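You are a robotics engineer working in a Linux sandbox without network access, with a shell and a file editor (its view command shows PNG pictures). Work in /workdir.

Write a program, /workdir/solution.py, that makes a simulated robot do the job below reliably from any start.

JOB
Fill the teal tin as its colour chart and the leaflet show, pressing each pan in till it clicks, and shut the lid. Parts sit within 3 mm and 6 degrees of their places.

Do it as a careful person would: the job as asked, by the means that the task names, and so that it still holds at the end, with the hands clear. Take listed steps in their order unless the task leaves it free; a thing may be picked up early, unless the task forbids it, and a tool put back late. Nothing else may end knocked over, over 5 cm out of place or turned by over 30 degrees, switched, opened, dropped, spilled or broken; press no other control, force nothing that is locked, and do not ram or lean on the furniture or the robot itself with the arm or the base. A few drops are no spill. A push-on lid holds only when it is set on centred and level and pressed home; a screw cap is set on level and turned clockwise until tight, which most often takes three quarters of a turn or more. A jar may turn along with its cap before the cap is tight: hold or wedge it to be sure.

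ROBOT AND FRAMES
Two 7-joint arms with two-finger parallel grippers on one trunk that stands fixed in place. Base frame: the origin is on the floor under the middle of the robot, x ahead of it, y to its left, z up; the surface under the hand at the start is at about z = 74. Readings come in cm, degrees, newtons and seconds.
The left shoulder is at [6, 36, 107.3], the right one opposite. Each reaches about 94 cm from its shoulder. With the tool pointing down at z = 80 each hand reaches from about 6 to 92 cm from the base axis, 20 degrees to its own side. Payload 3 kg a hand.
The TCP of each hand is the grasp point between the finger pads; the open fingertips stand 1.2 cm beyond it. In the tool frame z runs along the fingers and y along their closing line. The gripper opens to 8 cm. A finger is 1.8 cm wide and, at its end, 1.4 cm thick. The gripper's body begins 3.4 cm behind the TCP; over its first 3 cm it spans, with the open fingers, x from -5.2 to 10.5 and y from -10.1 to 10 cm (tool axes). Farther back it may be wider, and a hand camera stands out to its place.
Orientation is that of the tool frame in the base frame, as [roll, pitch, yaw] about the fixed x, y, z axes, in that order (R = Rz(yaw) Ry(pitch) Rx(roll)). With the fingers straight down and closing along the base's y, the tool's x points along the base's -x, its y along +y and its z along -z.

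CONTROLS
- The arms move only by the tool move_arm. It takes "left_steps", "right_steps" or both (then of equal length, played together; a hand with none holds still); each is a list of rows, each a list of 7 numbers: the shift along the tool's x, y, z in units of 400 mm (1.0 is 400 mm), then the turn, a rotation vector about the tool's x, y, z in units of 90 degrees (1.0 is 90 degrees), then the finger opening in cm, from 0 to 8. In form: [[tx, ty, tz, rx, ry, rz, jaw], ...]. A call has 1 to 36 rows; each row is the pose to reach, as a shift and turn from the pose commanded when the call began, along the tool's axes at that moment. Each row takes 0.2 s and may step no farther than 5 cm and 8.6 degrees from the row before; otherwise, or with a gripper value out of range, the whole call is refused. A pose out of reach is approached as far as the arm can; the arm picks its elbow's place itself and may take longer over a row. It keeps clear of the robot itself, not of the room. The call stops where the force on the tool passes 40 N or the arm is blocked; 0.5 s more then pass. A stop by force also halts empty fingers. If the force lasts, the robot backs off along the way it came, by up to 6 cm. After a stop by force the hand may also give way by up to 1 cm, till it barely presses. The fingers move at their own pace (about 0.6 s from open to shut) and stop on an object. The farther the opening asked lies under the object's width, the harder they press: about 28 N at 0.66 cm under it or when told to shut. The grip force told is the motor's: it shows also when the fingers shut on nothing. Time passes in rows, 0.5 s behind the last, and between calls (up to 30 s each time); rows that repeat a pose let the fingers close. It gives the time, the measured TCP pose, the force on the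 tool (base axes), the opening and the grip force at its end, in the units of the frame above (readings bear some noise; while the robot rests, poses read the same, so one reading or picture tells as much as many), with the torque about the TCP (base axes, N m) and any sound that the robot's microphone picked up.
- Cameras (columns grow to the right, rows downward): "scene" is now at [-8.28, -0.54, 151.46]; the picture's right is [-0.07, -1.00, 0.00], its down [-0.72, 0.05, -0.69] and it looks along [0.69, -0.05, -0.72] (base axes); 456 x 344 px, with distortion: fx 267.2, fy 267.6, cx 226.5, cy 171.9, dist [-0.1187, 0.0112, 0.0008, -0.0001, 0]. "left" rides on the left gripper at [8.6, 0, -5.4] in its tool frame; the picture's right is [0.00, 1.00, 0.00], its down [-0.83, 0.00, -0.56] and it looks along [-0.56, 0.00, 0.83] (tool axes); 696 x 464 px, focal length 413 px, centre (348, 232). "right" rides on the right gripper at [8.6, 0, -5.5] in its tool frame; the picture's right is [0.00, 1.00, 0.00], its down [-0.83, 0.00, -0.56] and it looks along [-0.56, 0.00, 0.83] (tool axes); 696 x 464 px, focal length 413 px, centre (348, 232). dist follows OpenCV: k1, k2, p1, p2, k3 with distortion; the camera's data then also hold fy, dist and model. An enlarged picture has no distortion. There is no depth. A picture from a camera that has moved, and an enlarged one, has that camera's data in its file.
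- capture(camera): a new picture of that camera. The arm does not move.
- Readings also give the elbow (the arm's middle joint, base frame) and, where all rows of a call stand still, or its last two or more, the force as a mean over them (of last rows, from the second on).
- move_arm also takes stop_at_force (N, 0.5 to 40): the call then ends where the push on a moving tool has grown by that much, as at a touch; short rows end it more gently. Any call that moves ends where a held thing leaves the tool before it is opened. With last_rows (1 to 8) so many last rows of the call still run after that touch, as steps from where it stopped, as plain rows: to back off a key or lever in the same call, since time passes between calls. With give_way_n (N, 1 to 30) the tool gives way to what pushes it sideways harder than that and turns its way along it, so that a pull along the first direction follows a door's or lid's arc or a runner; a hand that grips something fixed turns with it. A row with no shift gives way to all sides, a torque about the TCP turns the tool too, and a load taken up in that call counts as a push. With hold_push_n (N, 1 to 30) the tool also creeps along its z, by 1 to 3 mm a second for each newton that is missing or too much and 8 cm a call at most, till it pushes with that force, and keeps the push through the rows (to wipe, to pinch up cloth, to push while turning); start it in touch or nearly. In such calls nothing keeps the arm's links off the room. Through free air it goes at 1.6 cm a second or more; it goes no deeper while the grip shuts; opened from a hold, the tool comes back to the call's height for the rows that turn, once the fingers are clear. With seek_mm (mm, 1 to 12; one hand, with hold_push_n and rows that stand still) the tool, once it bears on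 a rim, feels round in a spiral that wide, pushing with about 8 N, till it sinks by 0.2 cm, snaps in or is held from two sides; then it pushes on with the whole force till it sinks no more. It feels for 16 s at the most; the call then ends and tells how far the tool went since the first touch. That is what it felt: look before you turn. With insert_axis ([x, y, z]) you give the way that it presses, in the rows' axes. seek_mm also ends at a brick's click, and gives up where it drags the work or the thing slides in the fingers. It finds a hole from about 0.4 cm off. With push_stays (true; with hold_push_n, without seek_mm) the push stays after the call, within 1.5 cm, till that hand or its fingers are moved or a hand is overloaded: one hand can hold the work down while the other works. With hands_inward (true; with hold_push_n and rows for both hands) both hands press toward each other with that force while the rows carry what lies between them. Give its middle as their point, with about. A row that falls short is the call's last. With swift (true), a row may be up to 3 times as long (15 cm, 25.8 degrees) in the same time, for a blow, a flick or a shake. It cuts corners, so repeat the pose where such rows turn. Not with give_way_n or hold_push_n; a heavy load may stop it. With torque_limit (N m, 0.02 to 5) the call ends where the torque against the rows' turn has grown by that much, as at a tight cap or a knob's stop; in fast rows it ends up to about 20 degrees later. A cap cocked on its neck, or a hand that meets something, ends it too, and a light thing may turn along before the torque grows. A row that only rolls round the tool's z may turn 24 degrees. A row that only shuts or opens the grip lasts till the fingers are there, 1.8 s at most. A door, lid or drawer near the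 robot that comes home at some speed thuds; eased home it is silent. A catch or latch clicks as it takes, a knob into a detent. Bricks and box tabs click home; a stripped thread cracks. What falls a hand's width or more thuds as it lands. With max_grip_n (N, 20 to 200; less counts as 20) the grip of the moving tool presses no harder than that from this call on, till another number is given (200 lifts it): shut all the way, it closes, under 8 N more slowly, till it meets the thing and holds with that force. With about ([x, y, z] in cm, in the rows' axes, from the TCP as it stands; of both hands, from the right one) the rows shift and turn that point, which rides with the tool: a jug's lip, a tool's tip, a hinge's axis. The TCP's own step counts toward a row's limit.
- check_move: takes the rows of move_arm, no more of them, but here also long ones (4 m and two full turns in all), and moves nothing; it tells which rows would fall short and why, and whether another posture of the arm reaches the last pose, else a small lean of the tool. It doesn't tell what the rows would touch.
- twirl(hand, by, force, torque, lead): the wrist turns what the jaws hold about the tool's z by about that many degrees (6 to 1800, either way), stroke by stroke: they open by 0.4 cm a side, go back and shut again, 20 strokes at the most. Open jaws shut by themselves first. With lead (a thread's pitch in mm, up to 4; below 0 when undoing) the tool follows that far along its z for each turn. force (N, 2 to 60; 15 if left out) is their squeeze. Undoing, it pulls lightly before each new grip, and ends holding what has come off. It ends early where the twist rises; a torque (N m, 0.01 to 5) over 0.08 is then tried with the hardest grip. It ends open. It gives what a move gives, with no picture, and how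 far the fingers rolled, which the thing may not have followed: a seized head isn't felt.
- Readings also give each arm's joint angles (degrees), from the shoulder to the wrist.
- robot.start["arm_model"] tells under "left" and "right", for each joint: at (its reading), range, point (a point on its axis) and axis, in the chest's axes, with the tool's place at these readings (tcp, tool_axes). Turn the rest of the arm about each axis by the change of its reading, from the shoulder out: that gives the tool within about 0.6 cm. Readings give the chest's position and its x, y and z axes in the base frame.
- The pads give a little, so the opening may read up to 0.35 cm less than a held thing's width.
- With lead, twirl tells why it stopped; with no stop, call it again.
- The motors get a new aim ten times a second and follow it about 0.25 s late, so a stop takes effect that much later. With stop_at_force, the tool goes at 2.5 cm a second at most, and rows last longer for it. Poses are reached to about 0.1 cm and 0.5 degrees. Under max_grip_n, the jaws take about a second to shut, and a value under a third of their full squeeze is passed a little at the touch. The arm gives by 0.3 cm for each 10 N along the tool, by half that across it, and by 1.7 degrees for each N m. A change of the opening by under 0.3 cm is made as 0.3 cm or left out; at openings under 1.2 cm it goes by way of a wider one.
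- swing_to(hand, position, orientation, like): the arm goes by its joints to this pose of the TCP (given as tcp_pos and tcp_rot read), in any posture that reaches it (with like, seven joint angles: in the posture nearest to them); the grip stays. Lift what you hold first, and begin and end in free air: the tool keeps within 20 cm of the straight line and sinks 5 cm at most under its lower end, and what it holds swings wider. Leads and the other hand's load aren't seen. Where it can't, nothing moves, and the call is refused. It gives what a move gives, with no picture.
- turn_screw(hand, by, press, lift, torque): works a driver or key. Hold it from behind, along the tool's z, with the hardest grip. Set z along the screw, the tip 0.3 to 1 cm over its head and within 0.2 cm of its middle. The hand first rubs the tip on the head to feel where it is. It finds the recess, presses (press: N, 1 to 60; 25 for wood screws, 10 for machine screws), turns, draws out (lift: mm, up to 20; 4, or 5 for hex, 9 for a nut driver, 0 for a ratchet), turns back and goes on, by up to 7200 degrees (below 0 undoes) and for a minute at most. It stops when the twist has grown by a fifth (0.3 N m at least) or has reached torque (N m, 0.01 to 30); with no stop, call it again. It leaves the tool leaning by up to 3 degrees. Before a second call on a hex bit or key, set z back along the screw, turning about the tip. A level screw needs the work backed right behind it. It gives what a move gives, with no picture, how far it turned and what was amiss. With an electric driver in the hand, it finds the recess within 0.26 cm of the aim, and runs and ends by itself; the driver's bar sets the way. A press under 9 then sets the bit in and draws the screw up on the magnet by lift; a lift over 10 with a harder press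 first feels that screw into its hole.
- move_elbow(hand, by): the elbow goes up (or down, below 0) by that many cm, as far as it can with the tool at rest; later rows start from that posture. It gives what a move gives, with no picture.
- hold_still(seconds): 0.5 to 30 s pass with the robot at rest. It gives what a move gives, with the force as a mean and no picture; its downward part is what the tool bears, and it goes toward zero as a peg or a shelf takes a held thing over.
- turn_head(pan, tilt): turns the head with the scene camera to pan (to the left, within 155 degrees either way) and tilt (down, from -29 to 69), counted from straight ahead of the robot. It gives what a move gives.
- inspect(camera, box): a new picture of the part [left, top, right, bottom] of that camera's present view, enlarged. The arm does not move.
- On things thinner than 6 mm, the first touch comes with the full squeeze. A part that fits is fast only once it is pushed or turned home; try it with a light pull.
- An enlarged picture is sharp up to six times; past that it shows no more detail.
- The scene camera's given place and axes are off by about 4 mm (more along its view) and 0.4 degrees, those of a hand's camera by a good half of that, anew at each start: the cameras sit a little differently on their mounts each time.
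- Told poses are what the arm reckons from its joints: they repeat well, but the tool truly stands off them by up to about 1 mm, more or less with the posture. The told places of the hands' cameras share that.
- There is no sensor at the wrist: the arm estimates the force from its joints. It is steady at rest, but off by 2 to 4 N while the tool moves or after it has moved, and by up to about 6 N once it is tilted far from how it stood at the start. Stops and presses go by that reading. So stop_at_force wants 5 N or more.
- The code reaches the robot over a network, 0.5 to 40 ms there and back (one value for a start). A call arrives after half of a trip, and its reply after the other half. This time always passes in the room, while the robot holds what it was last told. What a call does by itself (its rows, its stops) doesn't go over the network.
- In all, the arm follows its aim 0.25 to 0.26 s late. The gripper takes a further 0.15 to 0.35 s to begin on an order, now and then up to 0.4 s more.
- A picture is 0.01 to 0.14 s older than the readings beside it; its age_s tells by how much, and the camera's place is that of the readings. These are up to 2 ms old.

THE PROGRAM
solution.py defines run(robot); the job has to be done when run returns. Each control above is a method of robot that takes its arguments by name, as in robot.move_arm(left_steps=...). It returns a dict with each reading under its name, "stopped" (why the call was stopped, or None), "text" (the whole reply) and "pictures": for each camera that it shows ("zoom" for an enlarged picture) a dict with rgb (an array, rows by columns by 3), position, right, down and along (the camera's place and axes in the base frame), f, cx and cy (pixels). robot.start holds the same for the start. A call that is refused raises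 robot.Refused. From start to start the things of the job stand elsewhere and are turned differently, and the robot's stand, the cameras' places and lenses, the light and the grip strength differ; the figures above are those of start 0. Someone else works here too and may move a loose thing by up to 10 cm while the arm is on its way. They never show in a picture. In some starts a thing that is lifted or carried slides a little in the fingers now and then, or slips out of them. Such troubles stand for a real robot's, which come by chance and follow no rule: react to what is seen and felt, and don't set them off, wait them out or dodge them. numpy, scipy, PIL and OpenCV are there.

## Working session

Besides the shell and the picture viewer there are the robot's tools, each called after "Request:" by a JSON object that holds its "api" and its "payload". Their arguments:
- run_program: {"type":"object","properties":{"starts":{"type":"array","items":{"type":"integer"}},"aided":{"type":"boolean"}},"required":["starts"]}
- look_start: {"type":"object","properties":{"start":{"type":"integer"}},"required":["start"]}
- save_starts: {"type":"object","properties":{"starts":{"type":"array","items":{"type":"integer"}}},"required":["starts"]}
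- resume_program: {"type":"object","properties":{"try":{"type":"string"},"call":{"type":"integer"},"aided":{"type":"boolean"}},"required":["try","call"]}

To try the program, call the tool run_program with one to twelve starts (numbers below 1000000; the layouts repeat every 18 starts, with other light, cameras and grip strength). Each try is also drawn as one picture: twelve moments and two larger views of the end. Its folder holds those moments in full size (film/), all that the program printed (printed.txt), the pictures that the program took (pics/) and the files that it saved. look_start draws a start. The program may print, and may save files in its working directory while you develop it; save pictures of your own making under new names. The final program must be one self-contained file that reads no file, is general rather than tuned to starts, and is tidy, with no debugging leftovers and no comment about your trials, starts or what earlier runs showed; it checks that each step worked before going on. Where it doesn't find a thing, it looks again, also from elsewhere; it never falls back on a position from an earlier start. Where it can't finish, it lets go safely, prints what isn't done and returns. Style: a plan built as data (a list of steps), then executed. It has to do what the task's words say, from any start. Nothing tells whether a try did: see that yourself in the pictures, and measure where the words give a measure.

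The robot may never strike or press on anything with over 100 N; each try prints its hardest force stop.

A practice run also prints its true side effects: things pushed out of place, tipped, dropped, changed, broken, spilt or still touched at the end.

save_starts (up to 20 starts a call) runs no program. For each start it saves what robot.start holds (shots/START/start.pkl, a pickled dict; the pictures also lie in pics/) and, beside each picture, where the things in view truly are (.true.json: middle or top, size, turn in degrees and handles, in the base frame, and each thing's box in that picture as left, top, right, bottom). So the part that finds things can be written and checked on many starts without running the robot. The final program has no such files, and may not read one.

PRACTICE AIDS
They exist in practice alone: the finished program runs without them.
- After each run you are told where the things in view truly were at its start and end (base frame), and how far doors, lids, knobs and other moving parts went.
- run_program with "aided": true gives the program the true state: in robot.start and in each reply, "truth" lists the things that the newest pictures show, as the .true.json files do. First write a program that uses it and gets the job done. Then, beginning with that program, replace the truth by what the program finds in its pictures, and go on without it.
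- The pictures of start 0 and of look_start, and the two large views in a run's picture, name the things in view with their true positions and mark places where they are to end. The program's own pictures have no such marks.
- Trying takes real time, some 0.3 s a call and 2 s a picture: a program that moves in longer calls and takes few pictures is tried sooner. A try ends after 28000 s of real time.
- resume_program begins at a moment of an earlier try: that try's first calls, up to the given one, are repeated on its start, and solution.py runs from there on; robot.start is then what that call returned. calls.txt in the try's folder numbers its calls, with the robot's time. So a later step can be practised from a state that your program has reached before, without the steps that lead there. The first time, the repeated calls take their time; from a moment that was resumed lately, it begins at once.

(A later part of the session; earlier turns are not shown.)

View /tmp/m.png

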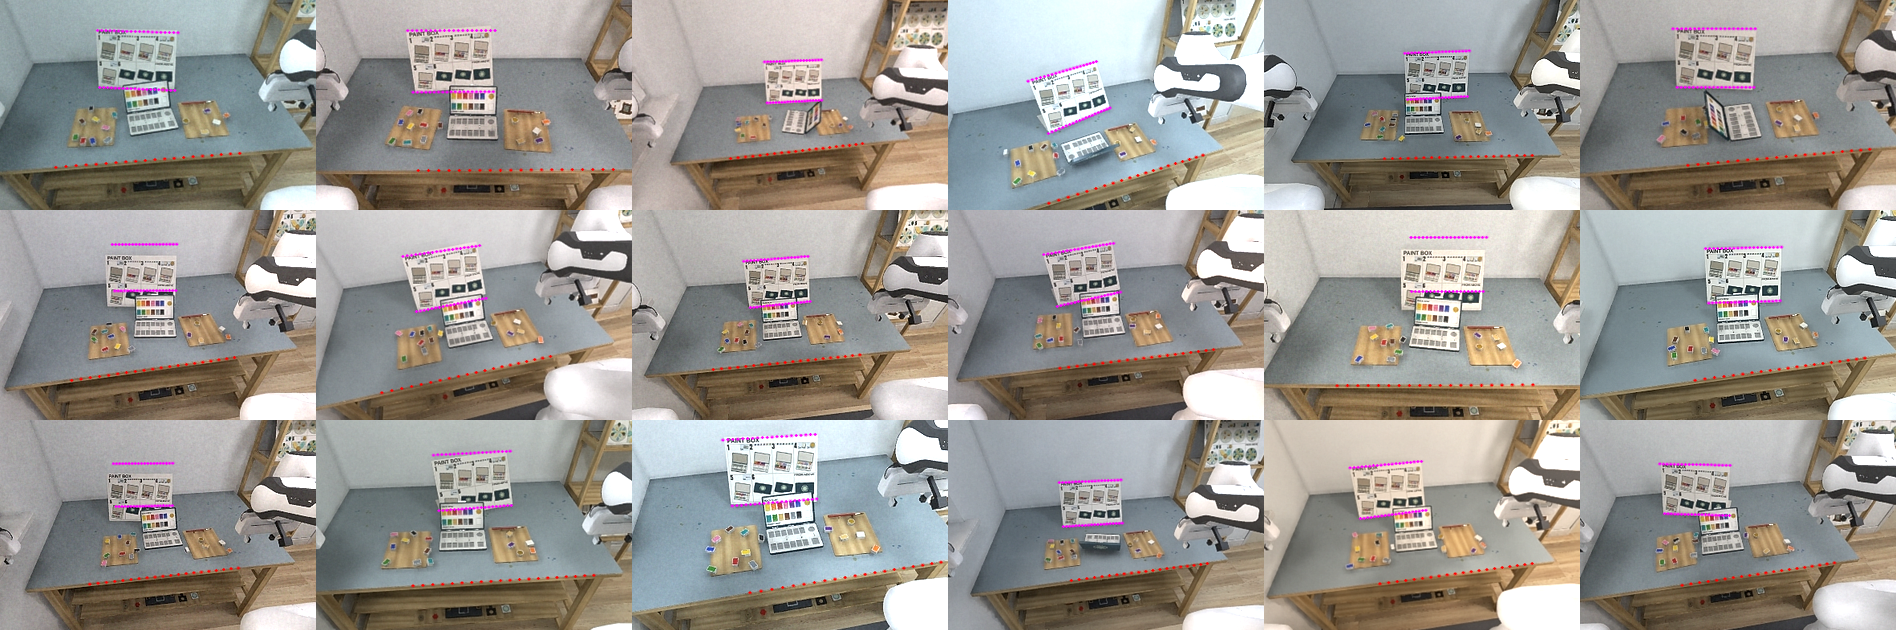

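```bash
cd /workdir; ls -la . src dev runs; wc -l src/*.py; cat src/00_head.py src/10_geometry.py src/30_views.py
```

```text
.:
total 60
drwxr-xr-x  8 agent agent  4096 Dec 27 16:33 .
drwxr-xr-x 22 root  root   4096 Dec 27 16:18 ..
drwxr-xr-x  2 agent agent  4096 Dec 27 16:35 dev
drwxr-xr-x  2 agent agent  4096 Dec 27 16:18 pics
drwxr-xr-x 29 agent agent  4096 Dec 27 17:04 runs
drwxr-xr-x 20 agent agent  4096 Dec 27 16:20 shots
-rw-r--r--  1 agent agent 27404 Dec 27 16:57 solution.py
drwxr-xr-x  2 agent agent  4096 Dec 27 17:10 src
drwxr-xr-x  3 agent agent  4096 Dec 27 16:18 start0

dev:
total 28
drwxr-xr-x 2 agent agent 4096 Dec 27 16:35 .
drwxr-xr-x 8 agent agent 4096 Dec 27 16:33 ..
-rw-r--r-- 1 agent agent 2674 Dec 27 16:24 base.py
-rw-r--r-- 1 agent agent 1129 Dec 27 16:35 he.pkl
-rw-r--r-- 1 agent agent 1523 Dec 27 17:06 lib.py
-rw-r--r-- 1 agent agent 1026 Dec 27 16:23 mont.py
-rwxr-xr-x 1 agent agent  236 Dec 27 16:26 pr.sh

runs:
total 116
drwxr-xr-x 29 agent agent 4096 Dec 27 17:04 .
drwxr-xr-x  8 agent agent 4096 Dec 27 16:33 ..
drwxr-xr-x  4 agent agent 4096 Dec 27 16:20 002_start0
drwxr-xr-x  4 agent agent 4096 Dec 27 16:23 003_start0
drwxr-xr-x  4 agent agent 4096 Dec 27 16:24 004_start0
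drwxr-xr-x  4 agent agent 4096 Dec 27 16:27 005_start0
drwxr-xr-x  4 agent agent 4096 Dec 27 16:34 006_start1
drwxr-xr-x  4 agent agent 4096 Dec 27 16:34 006_start17
drwxr-xr-x  4 agent agent 4096 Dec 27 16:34 006_start4
drwxr-xr-x  4 agent agent 4096 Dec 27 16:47 007_start0
drwxr-xr-x  4 agent agent 4096 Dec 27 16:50 008_start0
drwxr-xr-x  4 agent agent 4096 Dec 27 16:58 009_start1
drwxr-xr-x  4 agent agent 4096 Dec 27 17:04 010_start18
drwxr-xr-x  4 agent agent 4096 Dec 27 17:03 010_start20
drwxr-xr-x  4 agent agent 4096 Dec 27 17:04 010_start21
drwxr-xr-x  4 agent agent 4096 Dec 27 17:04 010_start22
drwxr-xr-x  4 agent agent 4096 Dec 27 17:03 010_start23
drwxr-xr-x  4 agent agent 4096 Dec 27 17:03 010_start24
drwxr-xr-x  4 agent agent 4096 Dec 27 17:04 010_start25
drwxr-xr-x  4 agent agent 4096 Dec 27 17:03 010_start26
drwxr-xr-x  4 agent agent 4096 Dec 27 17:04 010_start27
drwxr-xr-x  4 agent agent 4096 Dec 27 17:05 011_start28
drwxr-xr-x  4 agent agent 4096 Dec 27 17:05 011_start29
drwxr-xr-x  4 agent agent 4096 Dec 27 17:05 011_start30
drwxr-xr-x  4 agent agent 4096 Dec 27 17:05 011_start31
drwxr-xr-x  4 agent agent 4096 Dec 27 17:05 011_start32
drwxr-xr-x  4 agent agent 4096 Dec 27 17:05 011_start33
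drwxr-xr-x  4 agent agent 4096 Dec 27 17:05 011_start34
drwxr-xr-x  4 agent agent 4096 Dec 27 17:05 011_start35

src:
total 60
drwxr-xr-x 2 agent agent  4096 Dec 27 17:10 .
drwxr-xr-x 8 agent agent  4096 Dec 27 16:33 ..
-rw-r--r-- 1 agent agent   337 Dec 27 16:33 00_head.py
-rw-r--r-- 1 agent agent  5218 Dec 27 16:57 10_geometry.py
-rw-r--r-- 1 agent agent  9381 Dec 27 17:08 30_views.py
-rw-r--r-- 1 agent agent  7094 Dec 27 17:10 35_things.py
-rw-r--r-- 1 agent agent  5266 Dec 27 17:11 40_finding.py
-rw-r--r-- 1 agent agent 10591 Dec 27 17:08 50_arm.py
   14 src/00_head.py
  154 src/10_geometry.py
  200 src/30_views.py
  152 src/35_things.py
  105 src/40_finding.py
  209 src/50_arm.py
  834 total
"""Fills the paint tin as its colour chart and the leaflet show, and shuts the lid.

Lengths are in cm, angles in degrees, forces in newtons.
"""
import itertools
import math
from collections import namedtuple

import cv2
import numpy as np
from scipy.optimize import linear_sum_assignment
from scipy.spatial.transform import Rotation


# ---------------------------------------------------------------- geometry

UP = np.array([0.0, 0.0, 1.0])


def rot(axis, degrees):
    """Rotation matrix about a named axis or a vector."""
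    axis = np.eye(3)["xyz".index(axis)] if isinstance(axis, str) else unit(axis)
    return cv2.Rodrigues(axis * math.radians(degrees))[0]


def rotvec(R):
    """Rotation vector in degrees."""
    return Rotation.from_matrix(R).as_rotvec(degrees=True)


def from_rotvec(w):
    return cv2.Rodrigues(np.radians(np.asarray(w, float)))[0]


def unit(v):
    v = np.asarray(v, float)
    return v / np.maximum(np.linalg.norm(v, axis=-1, keepdims=True), 1e-12)


def wrap(degrees, period=360.0):
    return (degrees + period / 2) % period - period / 2


def heading(v):
    return math.degrees(math.atan2(v[1], v[0]))


def angle_between(a, b):
    return math.degrees(math.acos(np.clip(unit(a) @ unit(b), -1, 1)))


def turn_onto(a, b):
    """The smallest rotation that takes direction a to direction b."""
    axis = np.cross(a, b)
    return rot(axis, angle_between(a, b)) if np.linalg.norm(axis) > 1e-9 else np.eye(3)


class Pose:
    """A rigid placement: position p and rotation R."""

    def __init__(self, p=(0, 0, 0), R=None):
        self.p = np.array(p, float)
        self.R = np.eye(3) if R is None else np.array(R, float)

    def __call__(self, points):
        return np.asarray(points, float) @ self.R.T + self.p

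    def __matmul__(self, other):
        return Pose(self(other.p), self.R @ other.R)

    def inv(self):
        return Pose(-self.R.T @ self.p, self.R.T)

    def shifted(self, by):
        return Pose(self.p + by, self.R)

    def along(self, by):
        """Shifted along its own axes."""
        return Pose(self(by), self.R)

    def toward(self, other, share):
        w = rotvec(other.R @ self.R.T)
        return Pose(self.p + share * (other.p - self.p), from_rotvec(share * w) @ self.R)

    def gap(self, other):
        """Distance and angle to another pose."""
        return np.linalg.norm(other.p - self.p), np.linalg.norm(rotvec(other.R @ self.R.T))

    @property
    def yaw(self):
        return heading(self.R[:, 0])

    @property
    def tilt(self):
        return angle_between(self.R[:, 2], UP)


def level(x, y, z, yaw=0.0):
    return Pose((x, y, z), rot("z", yaw))


class Boxes:
    """A set of oriented boxes: middles, axes and half sizes."""

    def __init__(self, c=(), R=(), h=()):
        self.c = np.array(c, float).reshape(-1, 3)
        self.R = np.array(R, float).reshape(-1, 3, 3)
        self.h = np.array(h, float).reshape(-1, 3)

    @staticmethod
    def spans(*boxes):
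        """Axis-parallel boxes, each given as (x0, x1, y0, y1, z0, z1)."""
        b = np.array(boxes, float).reshape(-1, 3, 2)
        return Boxes(b.mean(2), [np.eye(3)] * len(b), abs(b[..., 1] - b[..., 0]) / 2)

    @staticmethod
    def union(sets):
        sets = [Boxes(), *sets]
        return Boxes(*(np.concatenate([getattr(b, field) for b in sets]) for field in "cRh"))

    def __add__(self, other):
        return Boxes.union([self, other])

    def __len__(self):
        return len(self.c)

    def at(self, pose):
        return Boxes(pose(self.c), pose.R @ self.R, self.h)

    def grown(self, by):
        return Boxes(self.c, self.R, self.h + by)

    def distance(self, points):
        """From each point to the nearest box; below zero inside."""
        points = np.asarray(points, float).reshape(-1, 3)
        if not len(self):
            return np.full(len(points), np.inf)
        d = abs(np.einsum("pbi,bij->pbj", points[:, None] - self.c, self.R)) - self.h
        return (np.linalg.norm(np.maximum(d, 0), axis=2) + np.minimum(d.max(2), 0)).min(1)

    def clearance(self, other, far=3.0):
        """A lower bound of the gap to the other boxes, up to `far`; below zero where they overlap."""
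        if not len(self) or not len(other):
            return far
        spread = [np.einsum("bij,bj->bi", abs(b.R), b.h) for b in (self, other)]
        apart = abs(self.c[:, None] - other.c) - spread[0][:, None] - spread[1]
        i, j = np.nonzero(apart.max(2) < far)
        if not len(i):
            return far
        A, B = self.R[i].transpose(0, 2, 1), other.R[j].transpose(0, 2, 1)
        axes = unit(np.concatenate([A, B, np.cross(A[:, :, None], B[:, None]).reshape(-1, 9, 3) + 1e-9], 1))
        gaps = (abs(np.einsum("nai,ni->na", axes, other.c[j] - self.c[i]))
                - np.einsum("nak,nk->na", abs(axes @ self.R[i]), self.h[i])
                - np.einsum("nak,nk->na", abs(axes @ other.R[j]), other.h[j]))
        return min(far, float(gaps.max(1).min()))

    def hide(self, eye, points):
        """Which points lie behind or in a box, as seen from the eye."""
        if not len(self) or not len(points):
            return np.zeros(len(points), bool)
        start = np.einsum("bi,bij->bj", eye - self.c, self.R)
        way = np.einsum("pi,bij->pbj", points - eye, self.R)
        way = np.where(abs(way) < 1e-9, 1e-9, way)
        a, b = (-self.h - start) / way, (self.h - start) / way
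        enter, leave = np.minimum(a, b).max(2), np.maximum(a, b).min(2)
        return ((enter < leave) & (enter < 1) & (leave > 0)).any(1)


# ---------------------------------------------------------------- pictures and edge fitting

class View:
    """One picture with its camera; the camera's axes are right, down and along."""

    def __init__(self, picture):
        u, _, vt = np.linalg.svd(np.column_stack([picture[k] for k in ("right", "down", "along")]))
        self.camera = Pose(picture["position"], u @ vt)
        self.f = np.array([picture["f"], picture.get("fy", picture["f"])], float)
        self.centre = np.array([picture["cx"], picture["cy"]], float)
        self.dist = picture.get("dist")
        self.rgb = np.asarray(picture["rgb"])[..., :3]
        self.size = np.array(self.rgb.shape[1::-1], float)
        self.hidden = Boxes()
        self._smooth = {}

    @property
    def eye(self):
        return self.camera.p

    def box(self, point, width):
        """The part of this picture that shows `width` cm round a point."""
        half = self.size / 2 * np.clip(width * self.scale(point) / self.size[0], 1 / 6, 1)
        middle = np.clip(self.project(point), half, self.size - half)
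        return [float(x) for x in (*(middle - half), *(middle + half))]

    def smooth(self, sigma):
        if sigma not in self._smooth:
            self._smooth[sigma] = cv2.GaussianBlur(self.rgb.astype(np.float32), (0, 0), sigma)
        return self._smooth[sigma]

    def project(self, points):
        q = (np.asarray(points, float) - self.eye) @ self.camera.R
        xy = q[..., :2] / np.maximum(q[..., 2:], 1e-3)
        if self.dist is not None:
            r2 = np.minimum((xy * xy).sum(-1, keepdims=True), 2.5)
            xy = xy * (1 + self.dist[0] * r2 + self.dist[1] * r2 * r2)
        return xy * self.f + self.centre

    def rays(self, pixels):
        xy = (np.asarray(pixels, float) - self.centre) / self.f
        return np.concatenate([xy, np.ones_like(xy[..., :1])], -1) @ self.camera.R.T

    def on_level(self, pixels, z):
        rays = self.rays(pixels)
        return self.eye + rays * ((z - self.eye[2]) / np.minimum(rays[..., 2:], -1e-3))

    def scale(self, point):
        """Pixels to the cm at that point."""
        return self.f[0] / max((np.asarray(point) - self.eye) @ self.camera.R[:, 2], 1.0)

    def frames(self, points, border=3.0):
        uv = self.project(points)
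        return ((uv > border) & (uv < self.size - border)).all(-1)

    def sees(self, points, border=3.0):
        points = np.asarray(points, float).reshape(-1, 3)
        return self.frames(points, border) & ~self.hidden.hide(self.eye, points)

    def pixels(self, uv, sigma=0.8):
        """Colours at picture places, given as rows by columns by 2."""
        uv = np.clip(uv - 0.5, -5, 5000).astype(np.float32)
        return cv2.remap(self.smooth(sigma), uv[..., 0], uv[..., 1], cv2.INTER_LINEAR, borderMode=cv2.BORDER_REPLICATE)

    def colours(self, points, sigma=0.8):
        return self.pixels(self.project(points).reshape(1, -1, 2), sigma)[0]


class Edges:
    """Points on a thing's edges, with the way along each edge and the way across it.

    `across` points to the side that is brighter, and `signed` (0 to 1) tells how sure that is.
    """

    round = False

    def __init__(self, points=(), along=(), across=(), signed=()):
        self.points, self.along, self.across = (np.array(a, float).reshape(-1, 3) for a in (points, along, across))
        self.signed = np.broadcast_to(np.array(signed, float), len(self.points))

    @staticmethod
    def line(a, b, across, signed=1, step=0.15, trim=0.1):
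        a, b = np.array(a, float), np.array(b, float)
        length = np.linalg.norm(b - a)
        t = np.linspace(trim, length - trim, max(2, round(length / step)))[:, None]
        return Edges(a + unit(b - a) * t, [unit(b - a)] * len(t), [across] * len(t), signed)

    @staticmethod
    def ring(corners, bright_outside, **how):
        """The sides of a level polygon whose corners run anticlockwise."""
        sides = zip(corners, np.roll(corners, -1, 0))
        way = 1 if bright_outside else -1
        return sum((Edges.line(a, b, way * unit(np.cross(b - a, UP)), **how) for a, b in sides), Edges())

    def _fields(self):
        return self.points, self.along, self.across, self.signed

    def __add__(self, other):
        return Edges(*(np.concatenate(pair) for pair in zip(self._fields(), other._fields())))

    def __getitem__(self, keep):
        return Edges(*(field[keep] for field in self._fields()))

    def __len__(self):
        return len(self.points)

    def at(self, pose):
        return Edges(pose(self.points), self.along @ pose.R.T, self.across @ pose.R.T, self.signed)

    def edges(self, pose, view):
        return self


class Trace:
    """Where one picture shows changes of colour near a thing's edges."""

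    PEAKS = 3

    def __init__(self, view, edges, pose, reach):
        world = edges.at(pose)
        seen = view.sees(world.points)
        self.view, self.edges, world = view, edges[seen], world[seen]
        self.scale = view.scale(pose.p)
        if not len(world):
            return
        uv = view.project(world.points)
        along = unit(view.project(world.points + 0.02 * world.along) - uv)
        normal = along[:, ::-1] * (1, -1)
        side = ((view.project(world.points + 0.02 * world.across) - uv) * normal).sum(1, keepdims=True)
        self.normal, self.origin = normal * np.where(side < 0, -1, 1), uv
        half = int(np.clip(reach * self.scale, 3, 70)) + 2
        steps = np.arange(-half, half + 1.0)
        line = uv[:, None] + steps[:, None] * self.normal[:, None]
        spread = np.clip(0.03 * self.scale, 1, 3)
        profile = sum(view.pixels(line + k * spread * along[:, None]) for k in (-2, -1, 0, 1, 2)) / 5
        slope = (profile[:, 2:] - profile[:, :-2]) / 2
        strength = np.sqrt((slope * slope).mean(2))
        brighter = slope @ np.array([0.25, 0.25, 0.5]) > 0
        floor = 0.3 + 2.2 * np.percentile(strength, 30)
        strength = strength * (1 - world.signed[:, None] * ~brighter)
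        before, here, after = strength[:, :-2], strength[:, 1:-1], strength[:, 2:]
        peaks = np.where((here >= before) & (here > after), here, 0)
        place = steps[2:-2] + np.clip(0.5 * (before - after) / np.minimum(before - 2 * here + after, -1e-6), -0.5, 0.5)
        best = np.argsort(-peaks, 1)[:, :self.PEAKS]
        self.offset = np.take_along_axis(place, best, 1)
        height = np.take_along_axis(peaks, best, 1)
        self.trust = np.clip(height / floor - 1, 0, 1) * np.sqrt(height / np.maximum(height[:, :1], 1e-6))

    def misfit(self, pose, width):
        """For each edge point: the pixels to the best matching change of colour, and its weight."""
        moved = ((self.view.project(pose(self.edges.points)) - self.origin) * self.normal).sum(1)
        off = self.offset - moved[:, None]
        weight = self.trust / (1 + (off / max(width * self.scale, 0.7)) ** 2) ** 2
        pick = weight.argmax(1)[:, None]
        return np.take_along_axis(off, pick, 1)[:, 0], np.take_along_axis(weight, pick, 1)[:, 0]

    def slopes(self, pose):
        """How each edge point moves across its edge with a shift (cm) and a turn (degrees) of the thing."""
        points = pose(self.edges.points)
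        q = (points - self.view.eye) @ self.view.camera.R
        n = self.normal * self.view.f / q[:, 2:]
        shift = np.column_stack([n, -(n * q[:, :2]).sum(1) / q[:, 2]]) @ self.view.camera.R.T
        return np.hstack([shift, np.radians(np.cross(points - pose.p, shift))])


Fit = namedtuple("Fit", "pose score seen spread")
FREE = (3.0, 3.0, 3.0, 30.0, 30.0, 30.0)
LEVEL = (3.0, 3.0, 3.0, 0.02, 0.02, 30.0)


def fit_edges(thing, pose, views, reaches, slack=FREE, tight=0.025):
    """Moves a thing till its edges lie on those of the pictures.

    thing.edges(pose, view) gives its edges in its own frame; a round thing is not turned about its z.
    `reaches` are the ever narrower search widths; `slack` tells how far it may plausibly lie off `pose`
    (shift and turn, base axes).
    The score is the share of its edges that were met within `tight`.
    """
    prior, stiffness = pose, np.diag(1 / np.array(slack) ** 2)
    traces, normal_matrix = [], stiffness
    for reach in reaches:
        traces = [t for t in (Trace(v, thing.edges(pose, v), pose, reach) for v in views) if len(t.edges)]
        if not traces:
            return Fit(pose, 0.0, 0, np.array(slack))
        for width in (0.6 * reach, 0.4 * reach, 0.25 * reach, 0.2 * reach):
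            normal_matrix = stiffness.copy()
            normal_matrix[3:, 3:] += 1e4 * thing.round * np.outer(pose.R[:, 2], pose.R[:, 2])
            pull = stiffness @ np.r_[prior.p - pose.p, rotvec(prior.R @ pose.R.T)]
            for trace in traces:
                off, weight = trace.misfit(pose, width)
                slopes = trace.slopes(pose)
                weight = weight / max(width * trace.scale, 1.0) ** 2
                normal_matrix += slopes.T @ (slopes * weight[:, None])
                pull += slopes.T @ (off * weight)
            step = np.linalg.solve(normal_matrix, pull)
            pose = Pose(pose.p + step[:3], from_rotvec(step[3:]) @ pose.R)
    met = np.concatenate([t.misfit(pose, max(2 * tight, 2.0 / t.scale))[1] for t in traces])
    return Fit(pose, float(np.minimum(1.5 * met, 1).mean()), len(met), np.sqrt(np.diag(np.linalg.inv(normal_matrix))))
```

```bash
cd /workdir; cat src/35_things.py src/40_finding.py
```

```text
# ---------------------------------------------------------------- the things of the job

def outline(half, corner, step=0.15):
    """Points round a level rectangle with round corners, and their outward normals."""
    points, normals = [], []
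    for quarter in range(4):
        R = rot("z", 90 * quarter)
        a, b = np.roll(half[:2], quarter) - corner
        straight, bent = round(2 * b / step), int(corner * math.pi / 2 / step)
        for y in (np.arange(straight) + 0.5) / max(straight, 1) * 2 * b - b:
            points.append(R @ (a + corner, y, 0))
            normals.append(R[:, 0])
        for angle in (np.arange(bent) + 0.5) / max(bent, 1) * 90:
            normals.append(R @ rot("z", angle)[:, 0])
            points.append(R @ (a, b, 0) + corner * normals[-1])
    return np.array(points), np.array(normals)


class Kind:
    """A kind of white part: an upright prism with round corners; x is its short way, z points to its paint."""

    def __init__(self, name, size, corner, bevels, rim=0.0):
        self.name, self.size, self.corner, self.bevels, self.rim = name, np.array(size), corner, bevels, rim
        self.half = self.size / 2
        self.round = corner >= self.half[0]
        self.points, self.normals = outline(self.half, corner)
        self.hull = np.concatenate([self.points + s * self.half[2] * UP for s in (-1, 1)])
        self.box = Boxes([(0, 0, 0)], [np.eye(3)], [self.half])

    def edges(self, pose, view):
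        eye, n, height = pose.inv()(view.eye), self.normals, self.half[2]
        along, edges = np.cross(UP, n), Edges()
        for end, bevel in zip((UP, -UP), self.bevels):
            points = self.points + height * end
            side_on, end_on = ((eye - points) * n).sum(1, keepdims=True), eye @ end - height
            touch = unit(np.where((side_on > 0) & (end_on > 0), n + end, abs(end_on) * n + abs(side_on) * end))
            ring = Edges(points + bevel * (touch - n - end), along, -touch, 0.6 * (end_on > 0))
            edges += ring[(side_on[:, 0] > 0) | (end_on > 0)]
        if self.rim and eye[2] > height + 0.2 * np.linalg.norm(eye):
            edges += Edges(self.points + height * UP - self.rim * n, along, n, 1)
        for signs in itertools.product((-1, 1), (-1, 1), (0,)):
            middle = (self.half - self.corner) * signs
            way = (eye - middle) * (1, 1, 0)
            angle = math.degrees(math.acos(min(1.0, self.corner / max(np.linalg.norm(way), 1e-6))))
            for normal in (rot("z", turn) @ unit(way) for turn in (-angle, angle)):
                if (normal * signs >= 0).all() and np.linalg.norm(way) > 0.2 * np.linalg.norm(eye):
                    edge = middle + self.corner * normal
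                    edges += Edges.line(edge - height * UP, edge + height * UP, normal, signed=0, trim=0.2)
        return edges


PAN = Kind("pan", (2.2, 3.4, 1.6), 0.13, (0.0, 0.04), rim=0.123)
ROUND = Kind("round pan", (2.99, 2.99, 1.6), 1.495, (0.0, 0.04), rim=0.123)
ERASER = Kind("eraser", (2.8, 3.4, 1.6), 0.2, (0.2, 0.2))
KINDS = (PAN, ROUND, ERASER)


class Part:
    """A part as last seen; `colour` is that of its paint, once the paint has been seen."""

    def __init__(self, kind, pose, colour=None, score=0.0):
        self.kind, self.pose, self.colour, self.score = kind, pose, colour, score

    def boxes(self):
        return self.kind.box.at(self.pose)


def rectangle(x, y, half_x, half_y, z=0.0):
    return np.array([(x + a * half_x, y + b * half_y, z) for a, b in ((-1, -1), (1, -1), (1, 1), (-1, 1))])


class Well:
    """A place in the tin; `swatch` is where the chart in the lid shows its colour."""

    PLAY = 0.05
    SEAT = 0.3

    def __init__(self, name, kind, x, y, swatch=None):
        self.name, self.kind, self.swatch = name, kind, swatch
        self.seat = Pose((x, y, self.SEAT))
        self.colour, self.filled = None, False
        corners = rectangle(x, y, *(kind.half[:2] + self.PLAY))
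        if kind.round:
            radius = (kind.half[0] + self.PLAY) / math.cos(math.radians(15))
            corners = np.array([(x, y, 0) + radius * rot("z", a)[:, 0] for a in range(15, 360, 30)])
        self.edges = Edges.ring(corners, bright_outside=True)


class Tin:
    """The tin. Its frame lies in the middle of the tray's top: x along the rows, y toward the hinge."""

    HALF = np.array([11.3, 7.0])
    TRAY = 0.8
    RIM = 0.42
    WALL = 0.14
    HINGE = np.array([0.0, 7.0, 0.4])
    LID_DEPTH = 1.25
    CHART_DEPTH = 1.1
    BRUSH_SEAT = 0.7
    CRADLES = Boxes.spans(*((x - 0.25, x + 0.25, -0.9, 0.9, 0, 0.8) for x in (-8.9, -3.2, 3.2, 8.9)))
    round = False

    def __init__(self):
        self.pose, self.angle = None, 125.0
        self.brush_in = self.shut = False
        self.rows = [[Well(f"{row} row, pan {i + 1}", PAN, 2.7 * i - 9.2, y, swatch=(2.7 * i - 9.2, on_lid))
                      for i in range(6)] for row, y, on_lid in (("back", 3.5, -2.5), ("front", -3.5, 2.5))]
        self.extras = [Well("eraser", ERASER, 8.5, -3.5), Well("round pan", ROUND, 8.5, 3.5)]
        self.wells = self.rows[0] + self.rows[1] + self.extras
        x, y = self.HALF
        self.sides = [(-x, x, -y, self.WALL - y), (-x, x, y - self.WALL, y), (-x, self.WALL - x, -y, y),
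                      (x - self.WALL, x, -y, y)]

    def edges(self, pose, view):
        eye, corners = pose.inv()(view.eye), rectangle(0, 0, *(self.HALF - self.WALL))
        edges = sum((well.edges for well in self.wells if not well.filled), Edges())
        for a, b in zip(corners, np.roll(corners, -1, 0)):
            inward = unit(np.cross(UP, b - a))
            height = UP * self.RIM * ((eye - a) @ inward < 0)
            edges += Edges.line(a + height, b + height, inward, step=0.25, trim=1.5)
        return edges[~(self.contents() + self.lid_boxes(Pose())).grown(0.08).hide(eye, edges.points)]

    def lid(self, pose, angle=None):
        """The lid's frame: as the tin's when shut, but at the height of the hinge."""
        swung = rot("x", -(self.angle if angle is None else angle))
        return pose @ Pose(self.HINGE, swung) @ Pose(-self.HINGE * (1, 1, 0))

    def lid_boxes(self, pose, angle=None):
        x, y = self.HALF
        top = (-x, x, -y, y, self.CHART_DEPTH, self.LID_DEPTH)
        clasp = (-2.2, 2.2, -y - 0.35, -y, -0.4, 0.4)
        return Boxes.spans(top, clasp, *((*side, 0, self.LID_DEPTH) for side in self.sides)).at(self.lid(pose, angle))

    def contents(self):
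        brush = Boxes.spans((-8.5, 8.5, -0.5, 0.5, 0.2, 1.2)) if self.brush_in else Boxes()
        return Boxes.union([self.CRADLES, brush, *(w.kind.box.at(w.seat) for w in self.wells if w.filled)])

    def base_boxes(self, pose):
        x, y = self.HALF
        tray = Boxes.spans((-x, x, -y, y, -self.TRAY, 0), *((*side, 0, self.RIM) for side in self.sides))
        return (tray + self.contents()).at(pose)

    def boxes(self, pose=None):
        return self.base_boxes(pose or self.pose) + self.lid_boxes(pose or self.pose)


BOARD_HALF = np.array([12.0, 10.0])
BOARD_HEIGHT = 0.6
LEAFLET_SIZE = (42.0, 29.7)
LEAFLET_LEAN = rot("y", 30)


# ---------------------------------------------------------------- finding things in pictures

def flatten(views, middle, radius, cell):
    """The pictures laid on a level plane, later ones on top; cells that none of them shows are NaN."""
    steps = np.arange(-round(radius / cell), round(radius / cell) + 1) * cell
    points = middle + np.stack(np.meshgrid(steps, steps, [0.0], indexing="ij"), -1)[:, :, 0]
    colours = np.full(points.shape, np.nan, np.float32)
    for view in views:
        seen = view.frames(points, 1.0)
        blur = 0.8 if cell * view.scale(middle) < 3 else 1.6
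        colours[seen] = view.pixels(view.project(points), blur)[seen]
    return colours


def whiteness(colours, cell):
    white = np.log(colours.min(2) + 8)
    return np.nan_to_num(white - np.nanmedian(white))


def paperiness(colours, cell):
    return np.clip(whiteness(colours, cell) / 0.35, 0, 1)


def relief(colours, cell):
    white = whiteness(colours, cell)
    return np.clip((white - cv2.GaussianBlur(white, (0, 0), 1.0 / cell)) / 0.12, -1, 1) * ~np.isnan(colours[..., 0])


def woodiness(colours, cell):
    warmth = np.log((colours[..., 0] + 8) / (colours[..., 2] + 8))
    return np.nan_to_num(np.clip((warmth - np.nanpercentile(warmth, 30)) / 0.6, 0, 1), nan=0.5)


def search(views, feature, high, low, middle, radius, yaws, cell, count):
    """The level poses round `middle` where the feature is highest at the points `high` and lowest at `low`."""
    probes = np.concatenate([high, low])
    weights = np.r_[np.full(len(high), 1 / len(high)), np.full(len(low), -1 / len(low))]
    pad, half = math.ceil(np.linalg.norm(probes[:, :2], axis=1).max() / cell), round(radius / cell)
    maps = {z: feature(flatten(views, middle + z * UP, (half + pad) * cell, cell), cell) for z in set(probes[:, 2])}
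    size, peaks = 2 * half + 1, []
    for yaw in yaws:
        corners = np.rint(probes @ rot("z", yaw).T / cell).astype(int) + pad
        score = np.zeros((size, size), np.float32)
        for (i, j, _), z, weight in zip(corners, probes[:, 2], weights):
            score += np.float32(weight) * maps[z][i:i + size, j:j + size]
        for _ in range(min(count, 3)):
            i, j = np.unravel_index(score.argmax(), score.shape)
            peaks.append((float(score[i, j]), level(*(middle + np.array([i - half, j - half, 0]) * cell), yaw)))
            cv2.circle(score, (int(j), int(i)), 8, -9.0, -1)
    best = []
    for score, pose in sorted(peaks, key=lambda peak: -peak[0]):
        if len(best) < count and all(pose.gap(p)[0] > 6 * cell or pose.gap(p)[1] > 20 for _, p in best):
            best.append((score, pose))
    return best


def round_rectangle(half, step):
    return outline(np.array(half), 0.0, step)[0]


def find_boards(views, middle):
    """The two wooden boards, as poses of their tops."""
    high = np.concatenate([round_rectangle(BOARD_HALF - inset, 3.0) for inset in (0.8, 3.5)])
    low = np.concatenate([round_rectangle(BOARD_HALF + outset, 3.0) for outset in (0.8, 2.5)])
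    edges = Edges.ring(rectangle(0, 0, *BOARD_HALF), False, signed=0, step=0.5, trim=1.5)
    boards = []
    for score, pose in search(views, woodiness, high, low, middle, 65, range(-90, 90, 4), 0.6, 40):
        if score > 0.4 and len(boards) < 2 and all(pose.gap(other)[0] > 19 for other in boards):
            boards.append(fit_edges(edges, pose, views[-2:], (1.2, 0.6), (1, 1, 0.01, 0.01, 0.01, 4)).pose)
    return boards


def find_table_edge(views, boards):
    """A pose on the table's wooden front edge, its x pointing across the top."""
    middle = np.mean([b.p for b in boards], 0) - BOARD_HEIGHT * UP
    wood, top = (np.array([(x, y, 0) for x in xs for y in range(-40, 41, 4)]) for xs in ((-2, -0.9), (0.9, 2.5)))
    (score, pose), = search(views, woodiness, wood, top, middle - (30, 0, 0), 16, range(-30, 31, 2), 0.6, 1)
    return pose if score > 0.35 else Pose(middle - (BOARD_HALF[0] + 2, 0, 0))


def find_leaflet(views, middle):
    """The pose of the leaflet's foot, its x pointing backward, or None."""
    half = LEAFLET_SIZE[0] / 2

    def border(by):
        foot = [(0, y, -by) for y in np.linspace(1 - half, half - 1, 12)]
        flanks = [(0, side * (half + by), h) for side in (-1, 1) for h in (2, 5, 8, 12, 16)]
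        return np.array(foot + flanks) @ LEAFLET_LEAN.T

    (score, pose), = search(views, paperiness, border(-1.0), border(1.3), middle, 30, range(-45, 46, 3), 0.6, 1)
    return pose if score > 0.25 else None


def find_tin(tin, views, middle, radius):
    """The best fit of the open tin round a point."""
    low = np.array([well.seat((0, y, -Well.SEAT)) * (1, 1, 0) for well in tin.wells for y in (-1, 0, 1)])
    low = np.concatenate([low, round_rectangle(Tin.HALF + 0.25, 2.0)])
    lanes = [(x, y, 0) for x in np.arange(-10.0, 10.1, 2.0) for y in (-6.0, -1.2, 1.2, 6.0)]
    walls = [(x, y, 0) for x in (*np.arange(-7.85, 3.0, 2.7), 6.2, 10.5) for y in (-4.5, -2.5, 2.5, 4.5)]
    guesses = search(views, relief, np.array(lanes + walls), low, middle, radius, range(0, 360, 3), 0.25, 5)
    slack = (1, 1, 0.5, 0.1, 0.1, 5)
    return max((fit_edges(tin, pose, views, (0.7, 0.3, 0.12), slack) for _, pose in guesses),
               key=lambda fit: fit.score * min(1.0, fit.seen / 300))
```

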